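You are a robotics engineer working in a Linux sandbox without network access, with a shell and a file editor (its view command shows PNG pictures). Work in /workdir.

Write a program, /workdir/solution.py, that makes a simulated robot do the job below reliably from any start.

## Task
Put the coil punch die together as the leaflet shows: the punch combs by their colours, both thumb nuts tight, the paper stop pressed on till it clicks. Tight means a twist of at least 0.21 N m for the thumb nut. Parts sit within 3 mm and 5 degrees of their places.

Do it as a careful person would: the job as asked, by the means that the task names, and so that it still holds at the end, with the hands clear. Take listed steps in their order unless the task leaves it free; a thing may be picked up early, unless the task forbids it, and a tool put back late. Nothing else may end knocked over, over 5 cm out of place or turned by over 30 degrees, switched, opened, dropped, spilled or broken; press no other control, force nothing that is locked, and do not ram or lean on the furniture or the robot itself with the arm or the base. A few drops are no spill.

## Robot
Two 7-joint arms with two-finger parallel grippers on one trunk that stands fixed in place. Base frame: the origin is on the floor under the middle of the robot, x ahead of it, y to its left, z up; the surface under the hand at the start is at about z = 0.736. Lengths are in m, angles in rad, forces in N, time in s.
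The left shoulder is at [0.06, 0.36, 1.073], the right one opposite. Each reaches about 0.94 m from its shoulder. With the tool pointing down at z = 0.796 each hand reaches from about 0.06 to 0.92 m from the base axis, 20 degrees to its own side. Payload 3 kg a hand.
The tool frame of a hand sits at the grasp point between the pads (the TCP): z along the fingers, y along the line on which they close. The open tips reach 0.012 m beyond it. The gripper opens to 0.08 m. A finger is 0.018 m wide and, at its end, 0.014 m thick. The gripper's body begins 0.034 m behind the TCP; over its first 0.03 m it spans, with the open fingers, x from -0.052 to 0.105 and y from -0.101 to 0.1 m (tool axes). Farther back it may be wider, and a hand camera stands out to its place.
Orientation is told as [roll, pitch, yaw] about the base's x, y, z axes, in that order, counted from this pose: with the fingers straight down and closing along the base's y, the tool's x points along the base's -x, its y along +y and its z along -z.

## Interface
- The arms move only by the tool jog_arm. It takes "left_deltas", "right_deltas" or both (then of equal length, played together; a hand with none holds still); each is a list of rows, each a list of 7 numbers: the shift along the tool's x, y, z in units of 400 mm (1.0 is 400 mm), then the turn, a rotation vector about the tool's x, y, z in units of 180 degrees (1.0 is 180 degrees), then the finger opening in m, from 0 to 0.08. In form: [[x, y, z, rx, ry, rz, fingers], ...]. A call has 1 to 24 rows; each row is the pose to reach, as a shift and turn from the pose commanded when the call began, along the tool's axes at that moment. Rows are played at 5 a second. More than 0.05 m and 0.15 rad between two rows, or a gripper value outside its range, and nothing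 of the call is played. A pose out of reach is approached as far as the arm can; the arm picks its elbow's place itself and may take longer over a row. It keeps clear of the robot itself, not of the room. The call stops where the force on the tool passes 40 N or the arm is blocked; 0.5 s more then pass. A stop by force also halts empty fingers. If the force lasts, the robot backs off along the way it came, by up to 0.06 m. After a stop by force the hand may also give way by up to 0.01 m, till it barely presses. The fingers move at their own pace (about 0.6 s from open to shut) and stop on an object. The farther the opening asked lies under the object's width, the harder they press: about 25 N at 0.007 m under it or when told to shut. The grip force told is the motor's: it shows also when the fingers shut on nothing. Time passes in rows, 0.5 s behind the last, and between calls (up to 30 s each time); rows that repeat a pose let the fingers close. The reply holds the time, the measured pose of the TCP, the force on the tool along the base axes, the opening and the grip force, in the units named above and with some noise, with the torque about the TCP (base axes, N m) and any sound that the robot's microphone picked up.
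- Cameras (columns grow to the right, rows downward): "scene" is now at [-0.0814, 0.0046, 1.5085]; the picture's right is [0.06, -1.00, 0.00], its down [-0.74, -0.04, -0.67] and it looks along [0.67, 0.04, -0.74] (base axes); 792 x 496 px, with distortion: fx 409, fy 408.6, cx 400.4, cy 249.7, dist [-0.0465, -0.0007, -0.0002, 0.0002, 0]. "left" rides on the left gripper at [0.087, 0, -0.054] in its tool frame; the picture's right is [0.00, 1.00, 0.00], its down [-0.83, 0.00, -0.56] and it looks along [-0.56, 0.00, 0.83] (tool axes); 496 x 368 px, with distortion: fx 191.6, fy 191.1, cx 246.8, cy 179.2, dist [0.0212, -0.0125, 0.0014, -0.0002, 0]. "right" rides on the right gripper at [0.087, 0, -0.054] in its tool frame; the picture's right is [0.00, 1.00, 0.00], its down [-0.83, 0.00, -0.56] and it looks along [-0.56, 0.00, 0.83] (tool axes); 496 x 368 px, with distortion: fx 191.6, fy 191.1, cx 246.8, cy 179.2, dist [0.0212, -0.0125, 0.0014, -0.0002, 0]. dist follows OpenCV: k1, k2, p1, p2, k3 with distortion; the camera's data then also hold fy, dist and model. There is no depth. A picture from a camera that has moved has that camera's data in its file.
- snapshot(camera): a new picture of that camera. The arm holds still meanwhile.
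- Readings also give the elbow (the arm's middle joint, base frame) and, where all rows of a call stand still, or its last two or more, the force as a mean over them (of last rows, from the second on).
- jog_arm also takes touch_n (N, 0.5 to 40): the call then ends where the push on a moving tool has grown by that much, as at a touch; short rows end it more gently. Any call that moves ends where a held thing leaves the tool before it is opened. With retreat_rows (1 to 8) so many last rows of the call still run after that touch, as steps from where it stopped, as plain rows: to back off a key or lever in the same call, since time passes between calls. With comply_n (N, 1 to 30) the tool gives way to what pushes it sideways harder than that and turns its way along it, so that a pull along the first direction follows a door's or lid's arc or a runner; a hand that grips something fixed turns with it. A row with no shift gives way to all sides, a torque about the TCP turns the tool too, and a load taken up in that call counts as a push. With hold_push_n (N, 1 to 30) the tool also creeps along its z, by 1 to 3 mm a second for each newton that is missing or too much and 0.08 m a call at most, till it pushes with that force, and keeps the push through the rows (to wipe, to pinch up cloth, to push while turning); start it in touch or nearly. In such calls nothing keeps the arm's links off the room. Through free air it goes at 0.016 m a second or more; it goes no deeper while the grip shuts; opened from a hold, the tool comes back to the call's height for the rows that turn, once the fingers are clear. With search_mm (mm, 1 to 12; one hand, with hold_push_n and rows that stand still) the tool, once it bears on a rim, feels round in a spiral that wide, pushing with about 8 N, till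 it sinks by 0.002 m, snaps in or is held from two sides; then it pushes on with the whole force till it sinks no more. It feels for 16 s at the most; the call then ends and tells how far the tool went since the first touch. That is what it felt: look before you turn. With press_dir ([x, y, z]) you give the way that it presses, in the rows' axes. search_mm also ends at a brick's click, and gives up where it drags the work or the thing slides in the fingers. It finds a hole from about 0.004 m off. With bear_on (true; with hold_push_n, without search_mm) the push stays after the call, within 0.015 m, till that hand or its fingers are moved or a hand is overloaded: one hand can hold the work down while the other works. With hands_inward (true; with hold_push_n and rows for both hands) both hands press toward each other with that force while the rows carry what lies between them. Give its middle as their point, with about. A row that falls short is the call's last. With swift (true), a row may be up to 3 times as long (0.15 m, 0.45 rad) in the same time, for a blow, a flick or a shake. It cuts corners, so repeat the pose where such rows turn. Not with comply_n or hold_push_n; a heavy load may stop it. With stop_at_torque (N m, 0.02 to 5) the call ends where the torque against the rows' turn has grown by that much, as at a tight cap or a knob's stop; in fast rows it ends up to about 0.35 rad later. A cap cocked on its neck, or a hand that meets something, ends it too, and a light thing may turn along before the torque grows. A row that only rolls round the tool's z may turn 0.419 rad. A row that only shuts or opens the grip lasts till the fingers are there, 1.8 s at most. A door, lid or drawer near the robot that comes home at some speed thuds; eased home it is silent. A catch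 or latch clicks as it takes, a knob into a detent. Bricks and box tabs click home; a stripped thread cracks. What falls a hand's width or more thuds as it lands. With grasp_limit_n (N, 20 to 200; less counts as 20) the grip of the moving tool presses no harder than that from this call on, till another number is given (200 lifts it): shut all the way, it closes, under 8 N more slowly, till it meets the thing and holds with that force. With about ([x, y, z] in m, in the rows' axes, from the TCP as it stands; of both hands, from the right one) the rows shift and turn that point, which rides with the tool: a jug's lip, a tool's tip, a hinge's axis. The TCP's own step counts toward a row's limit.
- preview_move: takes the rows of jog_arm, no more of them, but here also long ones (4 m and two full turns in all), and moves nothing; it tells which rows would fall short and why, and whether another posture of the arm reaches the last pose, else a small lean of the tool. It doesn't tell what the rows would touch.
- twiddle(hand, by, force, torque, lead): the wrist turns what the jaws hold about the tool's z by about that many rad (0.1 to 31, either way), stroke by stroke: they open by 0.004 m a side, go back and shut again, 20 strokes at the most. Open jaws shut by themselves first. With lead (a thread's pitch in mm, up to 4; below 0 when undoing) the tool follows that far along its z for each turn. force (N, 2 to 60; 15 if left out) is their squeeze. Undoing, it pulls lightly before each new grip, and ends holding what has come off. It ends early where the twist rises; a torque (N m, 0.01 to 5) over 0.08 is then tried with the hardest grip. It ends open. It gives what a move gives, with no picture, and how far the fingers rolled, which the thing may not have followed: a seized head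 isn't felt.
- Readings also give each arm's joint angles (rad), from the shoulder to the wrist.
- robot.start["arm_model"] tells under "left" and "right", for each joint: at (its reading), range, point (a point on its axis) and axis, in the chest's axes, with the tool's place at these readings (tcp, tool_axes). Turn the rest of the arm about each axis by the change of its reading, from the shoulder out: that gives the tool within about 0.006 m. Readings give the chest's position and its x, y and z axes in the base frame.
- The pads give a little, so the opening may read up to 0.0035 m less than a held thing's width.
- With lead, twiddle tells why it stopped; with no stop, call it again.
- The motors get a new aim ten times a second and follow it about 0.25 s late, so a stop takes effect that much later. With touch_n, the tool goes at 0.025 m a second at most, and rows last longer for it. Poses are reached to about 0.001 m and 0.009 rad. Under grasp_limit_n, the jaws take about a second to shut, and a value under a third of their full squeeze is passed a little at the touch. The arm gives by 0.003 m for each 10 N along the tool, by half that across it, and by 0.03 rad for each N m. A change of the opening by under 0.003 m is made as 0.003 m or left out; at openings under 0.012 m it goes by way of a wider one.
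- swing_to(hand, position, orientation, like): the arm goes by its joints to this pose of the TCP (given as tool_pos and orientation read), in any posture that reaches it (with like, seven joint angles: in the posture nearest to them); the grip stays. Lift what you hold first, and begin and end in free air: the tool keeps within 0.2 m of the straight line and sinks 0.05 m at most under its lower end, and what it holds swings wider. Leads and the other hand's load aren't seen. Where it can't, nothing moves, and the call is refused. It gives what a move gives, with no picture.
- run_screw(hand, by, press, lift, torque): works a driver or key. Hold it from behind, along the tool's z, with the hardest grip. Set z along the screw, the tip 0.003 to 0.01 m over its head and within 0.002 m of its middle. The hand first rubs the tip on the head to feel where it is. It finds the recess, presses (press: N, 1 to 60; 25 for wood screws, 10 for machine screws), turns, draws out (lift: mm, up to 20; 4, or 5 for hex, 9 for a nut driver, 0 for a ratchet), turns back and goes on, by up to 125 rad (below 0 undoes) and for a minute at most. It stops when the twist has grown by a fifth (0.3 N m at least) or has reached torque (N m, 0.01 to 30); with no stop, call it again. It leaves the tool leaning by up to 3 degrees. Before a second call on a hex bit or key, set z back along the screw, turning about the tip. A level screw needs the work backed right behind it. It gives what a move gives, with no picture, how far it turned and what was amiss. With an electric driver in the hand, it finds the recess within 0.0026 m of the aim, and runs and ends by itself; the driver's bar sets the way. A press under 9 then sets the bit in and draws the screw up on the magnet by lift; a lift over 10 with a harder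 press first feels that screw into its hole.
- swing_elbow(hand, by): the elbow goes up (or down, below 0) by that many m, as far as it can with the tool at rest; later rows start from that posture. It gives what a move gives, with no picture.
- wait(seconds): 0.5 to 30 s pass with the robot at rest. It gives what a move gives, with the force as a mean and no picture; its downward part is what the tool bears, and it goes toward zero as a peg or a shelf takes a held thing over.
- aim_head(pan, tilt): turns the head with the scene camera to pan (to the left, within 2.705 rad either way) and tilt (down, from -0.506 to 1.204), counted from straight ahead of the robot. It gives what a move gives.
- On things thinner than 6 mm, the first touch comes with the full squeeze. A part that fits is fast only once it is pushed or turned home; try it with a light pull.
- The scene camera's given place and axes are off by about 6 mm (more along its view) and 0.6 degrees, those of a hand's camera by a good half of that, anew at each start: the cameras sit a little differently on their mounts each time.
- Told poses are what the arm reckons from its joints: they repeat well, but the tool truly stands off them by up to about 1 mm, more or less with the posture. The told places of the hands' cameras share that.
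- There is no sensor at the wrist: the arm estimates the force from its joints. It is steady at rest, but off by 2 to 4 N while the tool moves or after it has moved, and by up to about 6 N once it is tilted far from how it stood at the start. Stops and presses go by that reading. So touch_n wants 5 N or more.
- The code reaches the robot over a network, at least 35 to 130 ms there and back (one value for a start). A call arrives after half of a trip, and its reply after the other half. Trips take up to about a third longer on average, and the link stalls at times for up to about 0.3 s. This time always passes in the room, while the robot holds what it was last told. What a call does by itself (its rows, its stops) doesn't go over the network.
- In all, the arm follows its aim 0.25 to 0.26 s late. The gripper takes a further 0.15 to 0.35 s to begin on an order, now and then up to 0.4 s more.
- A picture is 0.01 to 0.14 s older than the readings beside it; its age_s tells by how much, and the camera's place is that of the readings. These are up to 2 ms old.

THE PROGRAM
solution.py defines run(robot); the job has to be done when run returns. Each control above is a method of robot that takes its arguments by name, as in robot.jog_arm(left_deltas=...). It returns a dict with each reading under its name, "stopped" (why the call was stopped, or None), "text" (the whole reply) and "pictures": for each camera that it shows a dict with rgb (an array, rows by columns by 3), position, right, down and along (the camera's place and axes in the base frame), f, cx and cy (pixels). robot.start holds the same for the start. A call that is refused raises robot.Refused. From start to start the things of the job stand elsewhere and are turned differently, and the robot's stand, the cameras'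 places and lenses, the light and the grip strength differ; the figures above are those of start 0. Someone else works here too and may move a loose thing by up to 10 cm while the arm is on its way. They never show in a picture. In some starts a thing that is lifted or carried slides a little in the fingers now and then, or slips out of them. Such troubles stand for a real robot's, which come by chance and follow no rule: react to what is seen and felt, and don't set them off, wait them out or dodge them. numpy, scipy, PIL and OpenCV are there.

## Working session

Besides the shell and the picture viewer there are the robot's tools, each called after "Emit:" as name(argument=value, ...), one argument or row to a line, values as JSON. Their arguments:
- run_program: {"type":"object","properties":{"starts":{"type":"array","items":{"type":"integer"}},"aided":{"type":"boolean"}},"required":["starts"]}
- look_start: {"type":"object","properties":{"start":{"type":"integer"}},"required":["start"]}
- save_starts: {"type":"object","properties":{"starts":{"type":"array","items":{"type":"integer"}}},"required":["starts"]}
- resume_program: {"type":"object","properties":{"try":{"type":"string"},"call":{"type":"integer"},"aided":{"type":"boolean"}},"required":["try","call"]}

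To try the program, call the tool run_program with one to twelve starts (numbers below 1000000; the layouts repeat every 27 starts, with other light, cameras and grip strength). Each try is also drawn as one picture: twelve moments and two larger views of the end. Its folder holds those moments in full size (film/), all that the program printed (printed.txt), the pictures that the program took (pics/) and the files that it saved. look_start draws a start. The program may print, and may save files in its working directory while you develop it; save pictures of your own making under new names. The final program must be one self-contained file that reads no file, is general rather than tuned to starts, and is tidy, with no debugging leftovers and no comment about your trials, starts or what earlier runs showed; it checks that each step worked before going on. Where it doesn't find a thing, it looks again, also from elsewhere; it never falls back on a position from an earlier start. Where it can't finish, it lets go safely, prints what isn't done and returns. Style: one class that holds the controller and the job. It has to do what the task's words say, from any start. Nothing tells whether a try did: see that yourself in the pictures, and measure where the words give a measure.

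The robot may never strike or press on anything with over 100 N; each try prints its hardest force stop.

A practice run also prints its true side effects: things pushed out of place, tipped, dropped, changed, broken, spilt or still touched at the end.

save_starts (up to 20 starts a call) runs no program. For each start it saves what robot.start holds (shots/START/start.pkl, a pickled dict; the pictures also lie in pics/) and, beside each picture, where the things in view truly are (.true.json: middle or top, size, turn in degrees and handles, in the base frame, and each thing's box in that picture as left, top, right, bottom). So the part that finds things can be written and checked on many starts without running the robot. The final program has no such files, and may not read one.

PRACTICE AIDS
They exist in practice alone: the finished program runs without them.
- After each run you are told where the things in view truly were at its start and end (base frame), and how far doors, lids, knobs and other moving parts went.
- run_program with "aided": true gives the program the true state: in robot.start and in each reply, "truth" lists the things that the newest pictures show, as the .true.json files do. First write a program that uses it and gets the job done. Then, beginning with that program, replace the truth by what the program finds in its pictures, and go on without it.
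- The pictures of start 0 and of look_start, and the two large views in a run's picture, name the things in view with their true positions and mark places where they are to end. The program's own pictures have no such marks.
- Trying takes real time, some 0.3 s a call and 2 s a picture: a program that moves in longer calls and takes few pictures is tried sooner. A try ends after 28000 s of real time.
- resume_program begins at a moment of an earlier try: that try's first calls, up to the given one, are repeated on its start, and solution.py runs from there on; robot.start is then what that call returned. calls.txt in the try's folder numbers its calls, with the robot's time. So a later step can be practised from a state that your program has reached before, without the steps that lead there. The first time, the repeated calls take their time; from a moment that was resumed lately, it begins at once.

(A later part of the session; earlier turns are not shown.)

```bash
cd /workdir && cat src/job.py | head -520
```

```text
# ---------------------------------------------------------------- the controller and the job

TABLE_GUESS = 0.736
WORKSPACE = np.array([[0.3, -0.55], [1.1, -0.55], [1.1, 0.75], [0.3, 0.75]])
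LOOSE_FORMS = (DIE_PLATE, GUIDE_PLATE, TOP_BAR, PAN, *COMBS.values(), SLEEVE, RING, STOP, NUT)
CLOSE, NEAR, FAR = (0.15, 0.19, 0.25), (0.22, 0.28, 0.35), (0.3, 0.38, 0.46)
FAIR_RATING = 0.38
RELAY_COST = 1.2


class DieAssembler:
    """Drives both arms and puts the die together.

    A RuntimeError stands for a setback within a step. What has to be seen to before the work goes on, such as
    looking for a part that has gone astray, waits in the list of chores.
    """

    def __init__(self, robot):
        self.robot = robot
        start = robot.start
        chest = frame(start['chest position'], np.array(start['chest axes']).T)
        self.hands = [Record(name=name, side=side, arm=make_arm(start['arm_model'][name], chest), load=None,
                             camera=Record(name=name, error=np.eye(4)), asked=start[name + '_width'], parked=False)
                      for name, side in (('left', 1), ('right', -1))]
        self.head = Record(name='scene', error=np.eye(4))
        self.read(start)
        for hand in self.hands:
            hand.aim = hand.T
        self.table, self.region, self.bare = TABLE_GUESS, WORKSPACE, None
        self.shoe, self.fixtures, self.loose, self.seated = None, [], [], []
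        self.holds, self.chores, self.mishaps, self.clicked = {}, [], [], False

    # ---- what is known

    def known(self, *without):
        things = self.fixtures + self.seated + self.loose + [self.shoe] * (self.shoe is not None)
        return [t for t in things if all(t is not w for w in without)]

    def forget(self, thing):
        self.loose = [t for t in self.loose if t is not thing]

    def empty(self, places):
        return [p for p in places if all(t.place is not p for t in self.seated)]

    def ground(self, *without):
        return ground_of(self.known(*without), self.table)

    def uncharted(self):
        """A stand-in for the table and all on it, as long as that has not been seen."""
        blocks = [box((640, 0, 0), (560, 1400, 240)), box((900, 100, 0), (500, 1000, 580))]
        return ground_of([Record(form=Record(solids=blocks), T=frame(self.table * Z))], self.table)

    def holds_for(self, form):
        key = form.kind, form.colour
        if key not in self.holds:
            self.holds[key] = holds_of(form)
        return self.holds[key]

    # ---- moving

    def read(self, reply):
        for hand in self.hands:
            get = {key[len(hand.name) + 1:]: value for key, value in reply.items() if key.startswith(hand.name)}
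            hand.T = frame(get['tool_pos'], Rotation.from_euler('xyz', get['orientation']).as_matrix()) @ DOWN
            hand.q, hand.force, hand.opening = np.array(get['joint angles']), np.array(get['ft_force']), get['width']
        if any(word in reply['text'].partition('heard:')[2] for word in ('snap', 'click')):
            self.clicked = True
        return reply

    def play(self, hand, poses, **options):
        """Plays tool poses as rows and returns the reply."""
        rows = [np.r_[step[:3, 3] / 0.4, rotvec(step[:3, :3]) / np.pi, hand.asked].tolist()
                for step in (inv(hand.aim) @ T for T in poses)]
        reply = self.read(self.robot.jog_arm(**{hand.name + '_deltas': rows}, **options))
        if reply['stopped']:
            way = offset(hand.aim, poses[-1])
            share = (hand.T - hand.aim)[:3, 3] @ way[:3] / (way[:3] @ way[:3] + 1e-9)
            poses = [nudged(hand.aim, way * np.clip(share, 0, 1))]
        hand.aim, hand.parked = poses[-1], False
        if 'now the measured one' in reply['text']:
            hand.aim = hand.T
        return reply

    def anchor(self, hand):
        """With the tool in free air, takes the measured pose for the commanded one if the two have parted."""
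        if norm(offset(hand.aim, hand.T) * [1, 1, 1, 0.05, 0.05, 0.05]) > 1.5 * MM:
            hand.aim = hand.T

    def push(self, hand, force, rows=3, **options):
        """Presses straight down with the force."""
        reply = self.play(hand, [hand.aim] * rows, hold_push_n=force, press_dir=(-hand.aim[2, :3]).tolist(), **options)
        self.anchor(hand)
        return reply

    def jog(self, hand, goal, step=0.02, **options):
        """Moves the tool straight to the goal, by step a row; returns why it was stopped, if it was."""
        way = offset(hand.aim, goal)
        count = int(max(norm(way[:3]) / step, norm(way[3:]) / min(5 * step + 0.02, 0.12))) + 1
        poses = [nudged(hand.aim, way * k / count) for k in range(1, count + 1)]
        for k in range(0, count, 24):
            stopped = self.play(hand, poses[k:k + 24], **options)['stopped']
            if stopped:
                return stopped
        return None

    def descend(self, hand, goal, step, touch=6):
        """Lowers the tool to the goal unless it touches something; tells how far above the goal it ended."""
        stopped = self.jog(hand, goal, step, touch_n=touch)
        self.note('down', hand, goal, stopped)
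        return hand.T[2, 3] - goal[2, 3]

    def rise(self, hand, height):
        self.anchor(hand)
        self.jog(hand, raised(hand.aim, height), 6 * MM)
        self.anchor(hand)
        self.check_load(hand)

    def set_jaws(self, hand, opening):
        if abs(opening - hand.asked) > MM / 2:
            hand.asked = float(np.clip(opening, 0, 0.08))
            self.play(hand, [hand.aim] * 2)

    def riding_points(self, hand):
        points = [BODY_POINTS[::2], finger_points(max(hand.opening, 0))[::3]]
        if hand.load:
            points.append(apply(hand.grip, surface_points(hand.load.form.solids, 8 * MM)))
        return np.vstack(points)

    def get_clear(self, hand, ground):
        """Lifts the hand straight up out of whatever it is among."""
        gap = headroom(ground, hand.T, self.riding_points(hand))
        if gap < 13 * MM:
            self.rise(hand, min(18 * MM - gap, 0.12))

    def follow(self, hand, T, q, ground):
        """Takes the tool through free air to the pose T, in the posture q."""
        self.get_clear(hand, ground)
        stops = route(hand.arm, ground, self.riding_points(hand), hand.q, q)
        if stops is None:
            raise RuntimeError('no free way for the arm')
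        for k, stop in enumerate(stops, 1):
            goal = T if k == len(stops) else forward(hand.arm, stop[None])[0][0]
            angles = Rotation.from_matrix((goal @ DOWN)[:3, :3]).as_euler('xyz')
            reply = self.read(self.robot.swing_to(hand=hand.name, position=goal[:3, 3].tolist(),
                                                  orientation=angles.tolist(), like=stop.tolist()))
            hand.aim, hand.parked = hand.T if reply['stopped'] else goal, False
            self.check_load(hand)
            if reply['stopped']:
                raise RuntimeError('the arm was stopped on its way: ' + reply['stopped'])

    def park(self, hand, ground):
        if not hand.parked:
            T = frame([0.33, 0.6 * hand.side, self.table + 0.33]) @ tool_pose(0.6 * hand.side, 0)
            self.follow(hand, T, postures(hand.arm, ground, T[None])[0][0], ground)
            hand.parked = True

    def travel(self, hand, T, q, ground):
        """Takes the tool to the pose T once the other arm is out of the way; empty jaws are opened there."""
        for other in self.hands:
            if other is not hand:
                self.park(other, ground)
        self.follow(hand, T, q, ground)
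        if not hand.load:
            self.set_jaws(hand, 0.08)

    def hover(self, hand, T, q, least):
        """Travels to a free place above the pose T."""
        ground, points = self.ground(), self.riding_points(hand)
        if not hand.load:
            points = np.vstack([points, finger_points(0.08)[::3]])
        inward = unit((hand.arm.points[1] - T[:3, 3]) * [1, 1, 0])
        for back in (0, 0.01, 0.02, 0.04):
            above = frame(back * inward) @ T
            above = raised(above, max(least, 18 * MM - min(headroom(ground, pose, points) for pose in (T, above))))
            found = near_posture(hand.arm, above, q)
            if found is not None:
                return self.travel(hand, above, found, ground)
        raise RuntimeError('the place above the work is out of reach')

    # ---- seeing

    def snap(self, camera):
        self.read(self.robot.wait(seconds=0.5))
        picture = self.robot.snapshot(camera=camera.name)['pictures'][camera.name]
        return make_view(picture, camera, np.vstack([arm_solids(h.arm, h.q, h.T, h.opening) for h in self.hands]))

    def look_at(self, point, count, distances, hands=None, ground=None, had=()):
        """New views of a point from directions that differ from each other and from the views had."""
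        solids = solids_of([t for t in self.known() if norm(t.T[:3, 3] - point) > 0.03])
        ground = ground or self.ground()
        offers = [v for hand in hands or self.hands for v in viewpoints(hand, ground, solids, point, distances)]
        views = []
        while offers and len(views) < count:
            ways = np.array([unit(v.T[:3, 3] - point) for v in (*had, *views)] + [-Z])
            offers.sort(key=lambda v: v.cost + 0.5 * v.hand.parked + 0.12 * np.abs(v.q - v.hand.q).max()
                        - 2.5 * min(norm(ways - v.way).min(), 0.9) - 0.7 * v.way[2])
            offer = offers.pop(0)
            try:
                self.travel(offer.hand, offer.T, offer.q, ground)
            except (RuntimeError, self.robot.Refused):
                continue
            views.append(self.snap(offer.hand.camera))
        return views

    def overview(self, ground, pan=0.1, tilt=0.85):
        for hand in self.hands:
            self.park(hand, ground)
        self.read(self.robot.aim_head(pan=pan, tilt=tilt))
        return self.snap(self.head)

    def calibrate(self, things, views, reaches):
        """Fits the things and the cameras' mounts together."""
        cameras = [self.head] + [hand.camera for hand in self.hands]
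        beliefs = [belief(t.T, 30, 0.0005, 0.1) if t.form.kind in FIXTURES else loose_belief(t) for t in things]
        adjust(things, beliefs, views, self.known(*things), reaches, 0.4, cameras)
        self.table = self.shoe.T[2, 3]

    def search(self, form, count, views, point=None, radius=0.0):
        """The likeliest things of a shape in the views: anywhere on the table, or round a point."""
        region, ledge = self.region, 38 * MM
        if point is not None:
            circle = np.float32(point[:2] + radius * spokes(12)[:, :2])
            area, shared = cv2.intersectConvexConvex(circle, np.float32(region))
            if area < 1e-4 or not views:
                return []
            region, ledge = cv2.convexHull(shared)[:, 0].astype(float), 115 * MM
        found = detect(form, count, views, self.known(), self.table, region, ledge)
        for view in views:
            view.maps.clear()
        self.note('found', form, found, views)
        return found[:count]

    def find_shoe(self):
        """Finds the shoe, and measures by it where the cameras sit and how high the table is; returns the views."""
        ground = self.uncharted()
        for pan, tilt in ((0.1, 0.85), (-0.3, 0.7), (0.5, 0.7)):
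            self.shoe, self.table = None, TABLE_GUESS
            for camera in [self.head] + [hand.camera for hand in self.hands]:
                camera.error = np.eye(4)
            wide = self.overview(ground, pan, tilt)
            for shoe in self.search(SHOE, 1, [wide]):
                point = shoe.T[:3, 3]
                views = [view for hand in self.hands for view in self.look_at(point + 0.02 * Z, 3, FAR, [hand], ground)]
                turns = np.array([frame(-point) @ shoe.T @ turn(Z, a) for a in (0, np.pi)])
                shifts = 4 * MM * np.array(list(itertools.product(range(-11, 12), range(-11, 12), range(-4, 5))))
                scores = sweep(SHOE, turns, point + shifts, views, 2.5, 100)
                i, j = np.unravel_index(scores.argmax(), scores.shape)
                self.shoe, shoe.T = shoe, frame(point + shifts[i]) @ turns[j]
                self.head.error = frame(shifts[i] @ wide.told[:3, :3])
                wide.T = wide.told @ self.head.error
                views.append(wide)
                self.calibrate([shoe], views, ((8, 6, 5), (4, 3, 3), (2, 2, 1.5)))
                self.note('shoe', shifts[i], edge_agreement(SHOE, shoe.T, views, solids_of([]))[0])
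                if edge_agreement(SHOE, shoe.T, views, solids_of([]))[0] > FAIR_RATING:
                    return views
        raise RuntimeError('the die shoe is not to be seen')

    def chart(self, views):
        """Finds the leaflet, the table's outline, the board and the rack."""
        self.fixtures, self.region = [], WORKSPACE
        self.fixtures += self.search(LEAFLET, 1, views)
        grid, bare = bare_table(views, self.known(), self.table, WORKSPACE)
        self.region = table_outline(grid, bare, self.shoe.T[:3, 3])
        for form in (BOARD, RACK):
            self.fixtures.append(wooden_slab(form, views, self.known(), self.table, self.region))
        filled = cv2.morphologyEx(np.uint8(bare), cv2.MORPH_CLOSE, np.ones((11, 11)))
        self.bare = grid[cv2.erode(filled, np.ones((9, 9))) > 0]

    def survey(self):
        """Finds the shoe, the things round it and the loose parts."""
        views = self.find_shoe()
        self.chart(views)
        for fixture, count in zip(self.fixtures[-2:], (5, 3)):
            views += self.look_at(fixture.T[:3, 3] + 0.02 * Z, count, NEAR)
        for hand in self.hands:
            views += self.look_at(self.shoe.T[:3, 3] + 0.04 * Z, 2, (0.2, 0.26), [hand])
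        self.calibrate([self.shoe, self.fixtures[-2]], views, ((4, 3, 2), (2, 1.5)))
        self.chart(views)
        for form in LOOSE_FORMS:
            count = sum(place.form is form for place in PLACES)
            found = [t for t in self.search(form, count, views) if t.rating > 0.3]
            self.loose += found
            self.chores += [partial(self.hunt, form, self.fixtures[-2].T[:3, 3])] * (count - len(found))
        self.calibrate([self.shoe, self.fixtures[-2]] + [t for t in self.loose if t.rating > CLEAR_RATING], views,
                       ((2, 1.5, 1.5),))

    def inspect(self, thing):
        """Takes a close look at a loose part; if it is there, it is known anew and returned."""
        form, point = thing.form, thing.T[:3, 3]
        views = self.look_at(point, 3, NEAR if form.radius > 0.05 else CLOSE)
        self.forget(thing)
        found = [polished(fitted(form, thing.T, views, self.known(), self.table), views, self.known(), self.table)]
        if found[0].rating < 0.65:
            found += self.search(form, 1, views, point, 0.03 + form.radius)
        thing = best_rated(found)
        self.note('found', form, [thing], views)
        if thing.rating < FAIR_RATING:
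            return None
        thing.inspected = True
        self.loose.append(thing)
        return thing

    def hunt(self, form, point):
        """Looks for a part round a point, then farther and farther off."""
        tiles = grid_over(self.region + 0.08, 0.22).reshape(-1, 2)
        tiles = tiles[(within(self.region, tiles) > 0) & (norm(tiles - point[:2]) > 0.08)]
        heights = widened(self.ground().heights, 30)
        for tile in [point[:2], *tiles[np.argsort(norm(tiles - point[:2]))][:9]]:
            middle = np.r_[tile, min(heights[cells_of(tile)], self.table + 0.05) + 0.01]
            views = self.look_at(middle, 4, NEAR)
            for guess in self.search(form, 1, views, middle, 0.16 + form.radius):
                if guess.rating > 0.2 and self.inspect(guess):
                    return

    def lose(self, thing, point):
        self.forget(thing)
        self.chores.append(partial(self.hunt, thing.form, point))

    def relocate_die(self):
        """Measures afresh where the die stands."""
        point = self.shoe.T[:3, 3] + 0.12 * Z
        views = self.look_at(point, 4, CLOSE[1:])
        shoe = fitted(SHOE, self.shoe.T, views, self.known(self.shoe), self.table)
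        if shoe.rating < FAIR_RATING:
            others = self.known(self.shoe, *self.seated)
            shoe = best_rated([shoe] + detect(SHOE, 1, views, others, self.table, self.region))
        self.note('found', SHOE, [shoe], views)
        if shoe.rating < 0.2:
            raise RuntimeError('the die shoe is not to be seen')
        self.shift_die(frame([*shoe.T[:2, 3], self.table], shoe.T[:3, :3]))
        shoe.T = self.shoe.T
        adjust([shoe], [belief(shoe.T, [3, 3, 0.1], 0.0005, 0.03)], views, self.known(self.shoe), ((3, 2), (1.5, 1.5)), 0.4)
        self.shift_die(shoe.T)

    def shift_die(self, T):
        step = T @ inv(self.shoe.T)
        for thing in [self.shoe] + self.seated:
            thing.T = step @ thing.T

    def measure_load(self, hand, view, slack):
        """Measures how the part sits in the jaws, also if it has slid there."""
        thing, known, before = hand.load, self.known(), hand.T @ hand.grip

        def refit(T, slack):
            guess = Record(form=thing.form, T=T)
            prior = belief(T, np.array([slack, 0.3, slack]), np.array([0.006, 0.06 * slack, 0.006]), axes=hand.T[:3, :3])
            adjust([guess], [prior], [view], known, ((5, 4, 3), (2, 1.5)))
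            guess.rating = edge_agreement(guess.form, guess.T, [view], solids_of(known))[0]
            return guess

        pads = hand.T @ frame(PAD_MIDDLE * Z)
        turns = np.array([frame(R=pads[:3, :3]) @ turn(Y, a) @ inv(pads) @ before
                          for a in np.arange(-0.7, 0.7, min(0.1, 2 * MM / thing.form.radius))])
        places = apply(pads, MM * np.array([(x, 0, z) for x in range(-12, 13, 2) for z in range(-12, 13, 2)]))
        scores = sweep(thing.form, turns, places, [view], 2.0)
        tops = zip(*np.unravel_index(np.argsort(-scores, axis=None)[:12:3], scores.shape))
        kept, slid = refit(before, slack), best_rated([refit(frame(places[i]) @ turns[j], 3) for i, j in tops])
        best = slid if slid.rating > kept.rating + 0.08 else kept
        thing.T, thing.rating, hand.grip = best.T, best.rating, inv(hand.T) @ best.T
        self.note('load', thing, view, before, kept.rating, slid.rating)

    def measure_base(self, base, view, load):
        """The pose of the shoe or the board as it shows in this view."""
        seen, others = Record(form=base.form, T=base.T), self.known(base) + [load]
        adjust([seen], [belief(seen.T, 0.2, 0.001, 0.002)], [view], others, ((3, 2), (1.5, 1.5)))
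        seen.rating, count = edge_agreement(seen.form, seen.T, [view], solids_of(others))
        self.note('die', seen, view, base.T, count)
        if seen.rating < 0.2 and count > 40:
            raise RuntimeError(f'the {base.form.kind} is not where it was')
        return seen.T

    def settled(self, thing, home, views):
        """A part that was let go on or above its home, as the views show it."""
        guesses, others = [], self.known(thing)
        for height in np.arange(0, thing.T[2, 3] - home[2, 3] + 4 * MM, 2.5 * MM):
            guess = Record(form=thing.form, T=raised(home, height))
            adjust([guess], [belief(guess.T, [1, 1, 3], 0.04)], views, others, ((3, 2), (1.5, 1.5)))
            guess.rating = edge_agreement(guess.form, guess.T, views, solids_of(others))[0]
            guesses.append(guess)
        self.note('seat', best_rated(guesses), views[0], home)
        return best_rated(guesses)

    # ---- planning

    def options(self, ground, form, holds, T, drop=0.0, care=1.0, hands=None):
        """The ways to hold a thing at the pose T; those like one that went wrong before cost more."""
        options = hold_options(hands or self.hands, ground, form, holds, T, 4 * MM, drop, care)
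        for option, bad in itertools.product(options.values(), self.mishaps):
            apart = (option.poses - bad)[:, :3] * [1, 1, 1, 30]
            option.costs += 1.5 * np.exp(-3 * (apart ** 2).sum((1, 2)))
        return options

    def reach_for(self, ground, form, holds, T, drop=0.0):
        """The best way to put a hand on a thing at the pose T, or None."""
        options = self.options(ground, form, holds, T, drop)
        return best_transfer(self.hands, holds, options, options)

    def stopovers(self, form, ground):
        """Groups of places where a part can be left for a while, the handiest group first."""
        if form.kind == 'comb':
            board, pins = self.fixtures[-2], -form.hull[:, 2].min() - 10 * MM
            slots = [frame([*slot[9:11], 48 * MM]) @ turn(Z, np.pi / 2) for slot in SLOTS]
            yield [Record(place=None, base=board, T=T, entry=pins, drop=3 * MM, penalty=0) for T in slots
                   if room(ground.heights, (board.T @ T)[None], surface_points(form.solids[:1], 4 * MM))[0] > -2 * MM]
        shoulders = np.array([hand.arm.points[1] for hand in self.hands])
        skin = surface_points(form.solids, 5 * MM)
        for spot in itertools.islice(free_spots(ground, self.bare, self.region, shoulders), 4):
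            poses = [(frame(spot) @ T, penalty) for T, penalty in resting_poses(form)]
            yield [Record(place=None, base=None, T=T, entry=0, drop=MM, penalty=penalty) for T, penalty in poses
                   if room(ground.maps[4], T[None], skin)[0] > -MM and within(self.region, apply(T, skin)).min() > 0]

    def plan_move(self, thing, source, places):
        """The first leg of the cheapest way to get a part to one of the places, by stopovers if need be; or None."""
        form, holds, ground = thing.form, self.holds_for(thing.form), self.ground(thing)
        seats = [Record(place=p, base=self.shoe, T=p.T, entry=p.entry, drop=p.drop, penalty=0) for p in places]
        stations, best = [], None
        for level, group in enumerate(itertools.chain([seats], self.stopovers(form, ground))):
            for station in group:
                station.options = self.options(ground, form, holds, pose_of(station), station.drop)
                station.rest = 0 if station.place else np.inf if places else station.penalty
            stations += group
            for _, a, b in itertools.product(range(3), stations, stations):
                if b.rest + RELAY_COST < a.rest and (leg := best_transfer(self.hands, holds, a.options, b.options)):
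                    a.rest = min(a.rest, a.penalty + RELAY_COST + leg.cost + b.rest)
            for station in stations:
                leg = best_transfer(self.hands, holds, source, station.options)
                if leg and leg.cost + station.rest < (best.total if best else np.inf):
                    best = Record(**vars(leg), station=station, total=leg.cost + station.rest)
            if best and best.total < 3.2 + 3 * level:
                break
        return best

    def choose(self, things, places, care):
        """A part that can be moved on, the easiest first but those on the die before all, with the plan; or None."""
        ranked = []
        for thing in things:
            holds = self.holds_for(thing.form)
            source = self.options(self.ground(thing), thing.form, holds, thing.T, care=care)
            on_die = (np.abs(apply(inv(self.shoe.T), thing.T[:3, 3])[:2]) < SHOE.solids[0, 12:14]).all()
            ranked.append((min((holds.costs + o.costs).min() for o in source.values()) - 10 * on_die, thing, source))
        for cost, thing, source in sorted(ranked, key=lambda entry: entry[0]):
            if np.isfinite(cost) and (plan := self.plan_move(thing, source, [p for p in places if p.form is thing.form])):
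                return thing, plan
        return None

    def placement(self, hand, station, ground):
        """The best way to leave the held part at the station, as it sits in the jaws; or None."""
        holds = hold_set([(inv(hand.grip), hand.width, 0, 0)])
        options = self.options(ground, hand.load.form, holds, pose_of(station), station.drop + 2 * MM, 0.3, [hand])
        return best_transfer([hand], holds, options, options)

    # ---- handling

    def check_load(self, hand):
        if hand.load and hand.opening < 2 * MM:
            thing, hand.load = hand.load, None
            self.lose(thing, (hand.T[:3, 3] + hand.last_held) / 2)
            raise RuntimeError('the part has slipped out of the jaws')
        hand.last_held = hand.T[:3, 3]

    def open_round(self, hand, T, width, ground):
        """Opens the jaws wider than the width, by as much as there is room for at the pose T."""
        self.set_jaws(hand, width + next((s for s in (24 * MM, 16 * MM, 10 * MM, 7 * MM)
                                          if room(ground.maps[1], T[None], finger_points(width + s))[0] > 0), 4 * MM))

    def come_down(self, hand, T):
        """From above the pose T, lowers the empty hand to it."""
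        self.jog(hand, frame([*T[:2, 3], hand.aim[2, 3]], T[:3, :3]))
        left = self.descend(hand, T, 4 * MM)
        if left > 2.5 * MM:
            left = self.descend(hand, T, 2 * MM, 5)
        if left > 2.5 * MM:
            raise RuntimeError('the fingers met something')

    def grasp(self, thing, plan):
        """Closes a hand on a loose part, after a last look at it from above."""
        hand = plan.hand
        self.hover(hand, plan.take, plan.take_posture, 0.04)
        view, before, others = self.snap(hand.camera), thing.T, self.known(thing)
        adjust([thing], [belief(thing.T, 1, 0.05)], [view], others, ((4, 3), (2, 1.5)))
        needed = 0.25 if thing.inspected else 0.4
        thing.rating, thing.inspected = edge_agreement(thing.form, thing.T, [view], solids_of(others))[0], False
        self.note('pick', thing, view, before)
        shown, thing.rating = thing.rating, 0
        if shown < needed or norm(offset(before, thing.T) * [1, 1, 1, 0.015, 0.015, 0.015]) > 4 * MM:
            raise RuntimeError('the part is not where it was')
        take = frame(thing.T[:3, 3] - before[:3, 3]) @ plan.take
        self.open_round(hand, take, plan.width, self.ground(thing))
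        self.come_down(hand, take)
        wide = hand.asked
        self.set_jaws(hand, 0)
        if not -4.5 * MM < hand.opening - plan.width < 3 * MM:
            self.set_jaws(hand, wide)
            raise RuntimeError('the jaws did not close on the part')

    def pick(self, thing, plan):
        hand = plan.hand
        self.grasp(thing, plan)
        hand.load, hand.grip, hand.width = thing, inv(plan.hold), plan.width
        hand.grip[[0, 2], 3] = (inv(hand.T) @ thing.T)[[0, 2], 3]
        self.forget(thing)
        self.rise(hand, 0.03)
        self.measure_load(hand, self.snap(hand.camera), 1.0)

    def line_up(self, hand, station):
        """Brings the held part just over the station; returns the tool's pose with the part home, and the drop."""
        ground = self.ground()
        for _ in range(3):
            grip, way = hand.grip, self.placement(hand, station, ground)
            if way is None or abs(hand.opening - hand.width) > 5 * MM:
                raise RuntimeError('the part cannot be put there as it is held')
            home = raised(way.leave, -way.drop) @ grip
            self.hover(hand, way.leave, way.leave_posture, station.entry - way.drop + 0.02)
            self.jog(hand, raised(way.leave, station.entry - way.drop + 0.01), 5 * MM, touch_n=8)
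            view = self.snap(hand.camera)
            self.check_load(hand)
            self.measure_load(hand, view, 0.6)
            if norm(offset(grip, hand.grip) * [1, 1, 1, 0.04, 0.04, 0.04]) < 3 * MM:
```

```bash
cd /workdir && sed -n 520,820p src/job.py
```

```text
            if norm(offset(grip, hand.grip) * [1, 1, 1, 0.04, 0.04, 0.04]) < 3 * MM:
                break
        if station.base:
            home = self.measure_base(station.base, view, hand.load) @ inv(station.base.T) @ home
        goal = home @ inv(hand.grip)
        self.jog(hand, raised(goal, station.entry + 8 * MM), 2 * MM)
        return goal, way.drop

    def ease_in(self, hand, goal, entry, drop, enough):
        """Lowers the held part over what guides it, feeling for the way where it catches; tells whether it came
        to within enough of the goal."""
        self.descend(hand, raised(goal, max(entry - 4 * MM, drop)), MM)
        if hand.T[2, 3] - goal[2, 3] < entry - 2.5 * MM:
            self.descend(hand, raised(goal, drop), 2 * MM)
        for _ in range(3):
            before = hand.T[2, 3]
            if before - goal[2, 3] < enough:
                break
            self.push(hand, 7, search_mm=2.5)
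            self.note('down', hand, goal, 0)
            self.check_load(hand)
            if before - hand.T[2, 3] < 1.5 * MM:
                break
        return hand.T[2, 3] - goal[2, 3] < enough

    def deliver(self, hand, station):
        """Leaves the held part at the station."""
        thing, self.clicked = hand.load, False
        for _ in range(2):
            goal, drop = self.line_up(hand, station)
            enough = {'nut': 11 * MM, 'stop': 11 * MM}.get(thing.form.kind, drop + 2 * MM)
            if (self.ease_in(hand, goal, station.entry, drop, enough) if station.base
                    else self.descend(hand, raised(goal, -5 * MM), MM) < 12 * MM):
                break
        else:
            raise RuntimeError('the part does not go home')
        self.release(hand)
        if station.place:
            self.chores.append(partial(self.confirm, thing, station.place))
        else:
            thing.T, thing.rating = goal @ hand.grip, 1

    def release(self, hand):
        self.check_load(hand)
        thing, hand.load = hand.load, None
        thing.T, thing.rating = hand.T @ hand.grip, 0
        self.loose.append(thing)
        self.open_round(hand, hand.T, max(hand.width, hand.opening), self.ground(thing))
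        self.rise(hand, 0.03)

    def set_down(self, hand):
        """Gets a part out of the hand and onto a free spot of the table, however it is held."""
        ground = self.ground()
        for group in self.stopovers(hand.load.form, ground):
            ways = [way for way in (self.placement(hand, s, ground) for s in group if not s.base) if way]
            if ways:
                way = min(ways, key=lambda w: w.cost)
                break
        else:
            spot = next(free_spots(ground, self.bare, self.region, hand.arm.points[1:2]))
            poses = np.array([frame(spot + 0.1 * Z) @ tool_pose(yaw, 0) for yaw in np.arange(12) * np.pi / 6])
            q, costs = postures(hand.arm, ground, poses, hand.q)
            gaps = room(ground.maps[4], poses, self.riding_points(hand))
            k = np.argmin(costs - 100 * gaps)
            way = Record(leave=raised(poses[k], -gaps[k]), leave_posture=q[k])
        self.hover(hand, way.leave, way.leave_posture, 0.03)
        self.descend(hand, raised(way.leave, -0.02), 2 * MM)
        self.release(hand)

    def transfer(self, thing, plan):
        """Carries a part from where it lies to the plan's station. A pose counts as a mishap till it has worked."""
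        self.note('plan', thing, plan)
        self.mishaps.append(plan.take)
        self.pick(thing, plan)
        self.mishaps[-1] = plan.leave
        try:
            self.deliver(plan.hand, plan.station)
        except RuntimeError:
            if plan.station.place:
                self.chores.append(self.relocate_die)
            raise
        self.mishaps.pop()

    def tighten(self, nut, home):
        """Runs a nut down its thread and ends with strokes at the hardest grip; tells whether it came tight."""
        plan = self.reach_for(self.ground(nut), NUT, TURNING_HOLD, home)
        if plan is None:
            raise RuntimeError('the nut is out of reach')
        hand = plan.hand
        self.hover(hand, plan.take, plan.take_posture, 0.03)
        self.set_jaws(hand, 0.044)
        self.come_down(hand, raised(plan.take, nut.T[2, 3] - home[2, 3] - 7 * MM))
        for _ in range(5):
            reply = self.read(self.robot.twiddle(hand=hand.name, by=15, force=15, torque=0.3, lead=1.25))
            hand.aim, hand.asked = hand.T, hand.opening
            if reply['stopped'] or hand.T[2, 3] - home[2, 3] < 3 * MM:
                break
        if reply['stopped']:
            back = np.clip(hand.q[6] + 1.5 - hand.arm.high[6], 0, 1.5)
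            self.jog(hand, hand.aim @ turn(Z, -back))
            self.set_jaws(hand, 0)
            self.jog(hand, hand.aim @ turn(Z, 1.4), 0.01)
            self.set_jaws(hand, 0.044)
        self.rise(hand, 0.03)
        return bool(reply['stopped'])

    def press_home(self, stop, home):
        """Presses the paper stop down with the shut fingers; tells whether it clicked."""
        plan = self.reach_for(self.ground(stop), STOP, PRESSING_HOLDS, home)
        if plan is None:
            raise RuntimeError('the paper stop is out of reach')
        hand = plan.hand
        self.hover(hand, plan.take, plan.take_posture, 0.03)
        self.set_jaws(hand, 0)
        self.jog(hand, frame([*plan.take[:2, 3], hand.aim[2, 3]], plan.take[:3, :3]))
        self.descend(hand, raised(plan.take, -2 * MM), 2 * MM)
        for force in (12, 20, 30):
            self.push(hand, force, 10)
            self.note('down', hand, plan.take, 0)
            if self.clicked:
                break
        self.rise(hand, 0.04)
        return self.clicked

    def confirm(self, thing, place):
        """Makes fast a part that was let go at its place, if it needs that, and counts it as seated if it is."""
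        home = self.shoe.T @ place.T
        make_fast = {'nut': self.tighten, 'stop': self.press_home}.get(thing.form.kind)
        fast = make_fast is None or make_fast(thing, home)
        views = [self.snap(hand.camera) for hand in self.hands if not hand.parked]
        for more in (0, 2):
            views += self.look_at(apply(home, thing.form.hull[:, 2].max() * Z), more, CLOSE, had=views) if more else []
            seen = self.settled(thing, home, views)
            miss = offset(home, seen.T)
            if seen.rating > 0.3 and norm(miss[:3]) < (2 if more else 1.5) * MM and norm(miss[3:]) < 0.07:
                if not fast:
                    thing.T = home
                    raise RuntimeError(f'the {place.name} is not fast yet')
                self.forget(thing)
                self.seated.append(Record(form=thing.form, T=home, place=place))
                return
        thing.T = seen.T

    def haul(self, plan):
        """With the jaws shut on a thing, slides it as planned and lets go."""
        hand = plan.hand
        self.jog(hand, frame((plan.leave - plan.take)[:3, 3]) @ hand.aim, 3 * MM, touch_n=30)
        self.set_jaws(hand, plan.width + 5 * MM)
        self.rise(hand, 0.04)

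    def slide(self, thing):
        """Slides a long part to where it can be lifted; tells whether there was a way."""
        form, ground = thing.form, self.ground(thing)
        if form.radius < 0.05:
            return False
        holds = sliding_holds(form)
        source = self.options(ground, form, holds, thing.T, care=0.2)
        for length in (0.015, 0.025, 0.04, 0.06, 0.09, 0.13):
            ends = []
            for shift in length * unit(spokes(12) @ thing.T[:3, :3].T * [1, 1, 0]):
                poses = np.array([frame(share * shift) @ thing.T for share in np.linspace(0, 1, 12)])
                if slides_freely(ground, self.region, form, poses):
                    lifts = [self.reach_for(ground, form, self.holds_for(form), T) for T in poses[[-1, -4]]]
                    ends += [(lifts[0].cost, shift)] if all(lifts) else []
            for _, shift in sorted(ends, key=lambda end: end[0]):
                if plan := best_slide(self.hands, ground, holds, source, shift):
                    self.note('SLIDE', form.colour, shift, plan.hold[:3, 3])
                    self.mishaps.append(plan.take)
                    self.grasp(thing, plan)
                    thing.T = frame(shift) @ thing.T
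                    self.haul(plan)
                    return True
        return False

    def clear_round(self, thing):
        """Moves away a loose part that keeps the hands from this one; tells whether there was a way."""
        for other in sorted(self.loose, key=lambda t: norm((t.T - thing.T)[:3, 3]))[1:5]:
            if (self.reach_for(self.ground(thing, other), thing.form, self.holds_for(thing.form), thing.T)
                    and (choice := self.choose([other], [], 1.0))):
                self.transfer(*choice)
                return True
        return False

    def workable(self, T):
        """Whether the hands can get at every part's place with the shoe at the pose T."""
        parts = [Record(form=place.form, T=T @ place.T) for place in PLACES]
        for place in PLACES[::-1]:
            part = parts.pop()
            ground = ground_of(self.fixtures + [Record(form=SHOE, T=T)] + parts, self.table)
            extra = {'nut': [TURNING_HOLD], 'stop': [PRESSING_HOLDS]}.get(part.form.kind, [])
            for holds in extra + [self.holds_for(part.form)]:
                plan = self.reach_for(ground, part.form, holds, part.T, place.drop)
                if plan is None or plan.cost > 4:
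                    return False
        return True

    def plan_tow(self):
        """The shortest pull on a pillar that brings the whole die within reach, and where it ends; or None."""
        ground = self.ground(self.shoe)
        for length, heading, x in itertools.product((0.03, 0.045, 0.06, 0.08, 0.11), (0, 1, -1, 2, -2, 3, -3), PILLARS):
            pillar, across = np.array([x, AXIS, 0]) * MM, turn(Z, np.pi / 2 + 0.35 * heading)
            poses = towed(self.shoe.T, pillar, length * across[:3, 1])
            if slides_freely(ground, self.region, SHOE, poses):
                source = self.options(ground, SHOE, TOWING_HOLD, frame(apply(self.shoe.T, pillar)) @ across)
                plan = best_slide(self.hands, ground, TOWING_HOLD, source, length * across[:3, 1])
                if plan and self.workable(frame(0.01 * X) @ poses[-1]):
                    return plan, poses[-1]
        return None

    # ---- the job

    def bring_within_reach(self):
        """Pulls the shoe nearer by a pillar if the hands could not finish the die where it stands."""
        for _ in range(3):
            if self.workable(frame(3 * MM * X) @ self.shoe.T) or not (tow := self.plan_tow()):
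                return
            plan, end = tow
            self.note('DRAG', (plan.leave - plan.take)[:3, 3], end[:3, 3])
            try:
                self.hover(plan.hand, plan.take, plan.take_posture, 0.06)
                self.set_jaws(plan.hand, 0.04)
                self.come_down(plan.hand, plan.take)
                self.set_jaws(plan.hand, 0)
                self.haul(plan)
                self.shift_die(end)
            except (RuntimeError, self.robot.Refused) as setback:
                self.note('SETBACK', setback)
                self.mishaps.append(plan.take)
            self.relocate_die()

    def advance(self, places):
        """Makes one move toward filling the places."""
        things = [t for t in self.loose if any(p.form is t.form for p in places)]
        doubtful = [t for t in things if not t.inspected and t.rating < (0.99 if t.form is STOP else 0.58)]
        if doubtful:
            if not self.inspect(doubtful[0]):
                self.lose(doubtful[0], doubtful[0].T[:3, 3])
        elif not things:
            self.chores.append(partial(self.hunt, places[0].form, self.shoe.T[:3, 3]))
            raise RuntimeError('the part is not to be seen')
        elif choice := self.choose(things, places, 1.0) or self.choose(things, places, 0.2):
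            self.transfer(*choice)
        elif not any(self.slide(t) or self.clear_round(t) for t in things):
            raise RuntimeError('no hand can take hold of the part')

    def fill(self, places):
        """Does one step of the leaflet, going on after setbacks; tells whether it is done."""
        setbacks = 0
        for _ in range(30 * len(places)):
            if not self.empty(places) or setbacks > 5 + len(places):
                break
            try:
                for hand in self.hands:
                    if hand.load:
                        self.set_down(hand)
                if self.chores:
                    self.chores[0]()
                    del self.chores[0]
                else:
                    self.advance(self.empty(places))
            except (RuntimeError, self.robot.Refused) as setback:
                self.note('SETBACK', setback)
                setbacks += 1
        return not self.empty(places)

    def withdraw(self):
        """Sets down what is held and takes both hands away from the work."""
        for hand in sorted(self.hands, key=lambda h: h.parked):
            try:
                if hand.load:
                    self.set_down(hand)
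                self.park(hand, self.ground() if self.fixtures else self.uncharted())
            except (RuntimeError, self.robot.Refused) as setback:
                print(f'The {hand.name} hand stays where it is: {setback}')

    def assemble(self):
        try:
            self.survey()
            self.bring_within_reach()
            for places in STEPS:
                self.note('step', places)
                if not self.fill(places):
                    break
        except (RuntimeError, self.robot.Refused) as setback:
            print('Cannot go on:', setback)
        self.withdraw()
        missing = [place.name for place in self.empty(PLACES)]
        print('Not done: ' + ', '.join(missing) if missing else 'The die is put together.')


def run(robot):
    DieAssembler(robot).assemble()
```

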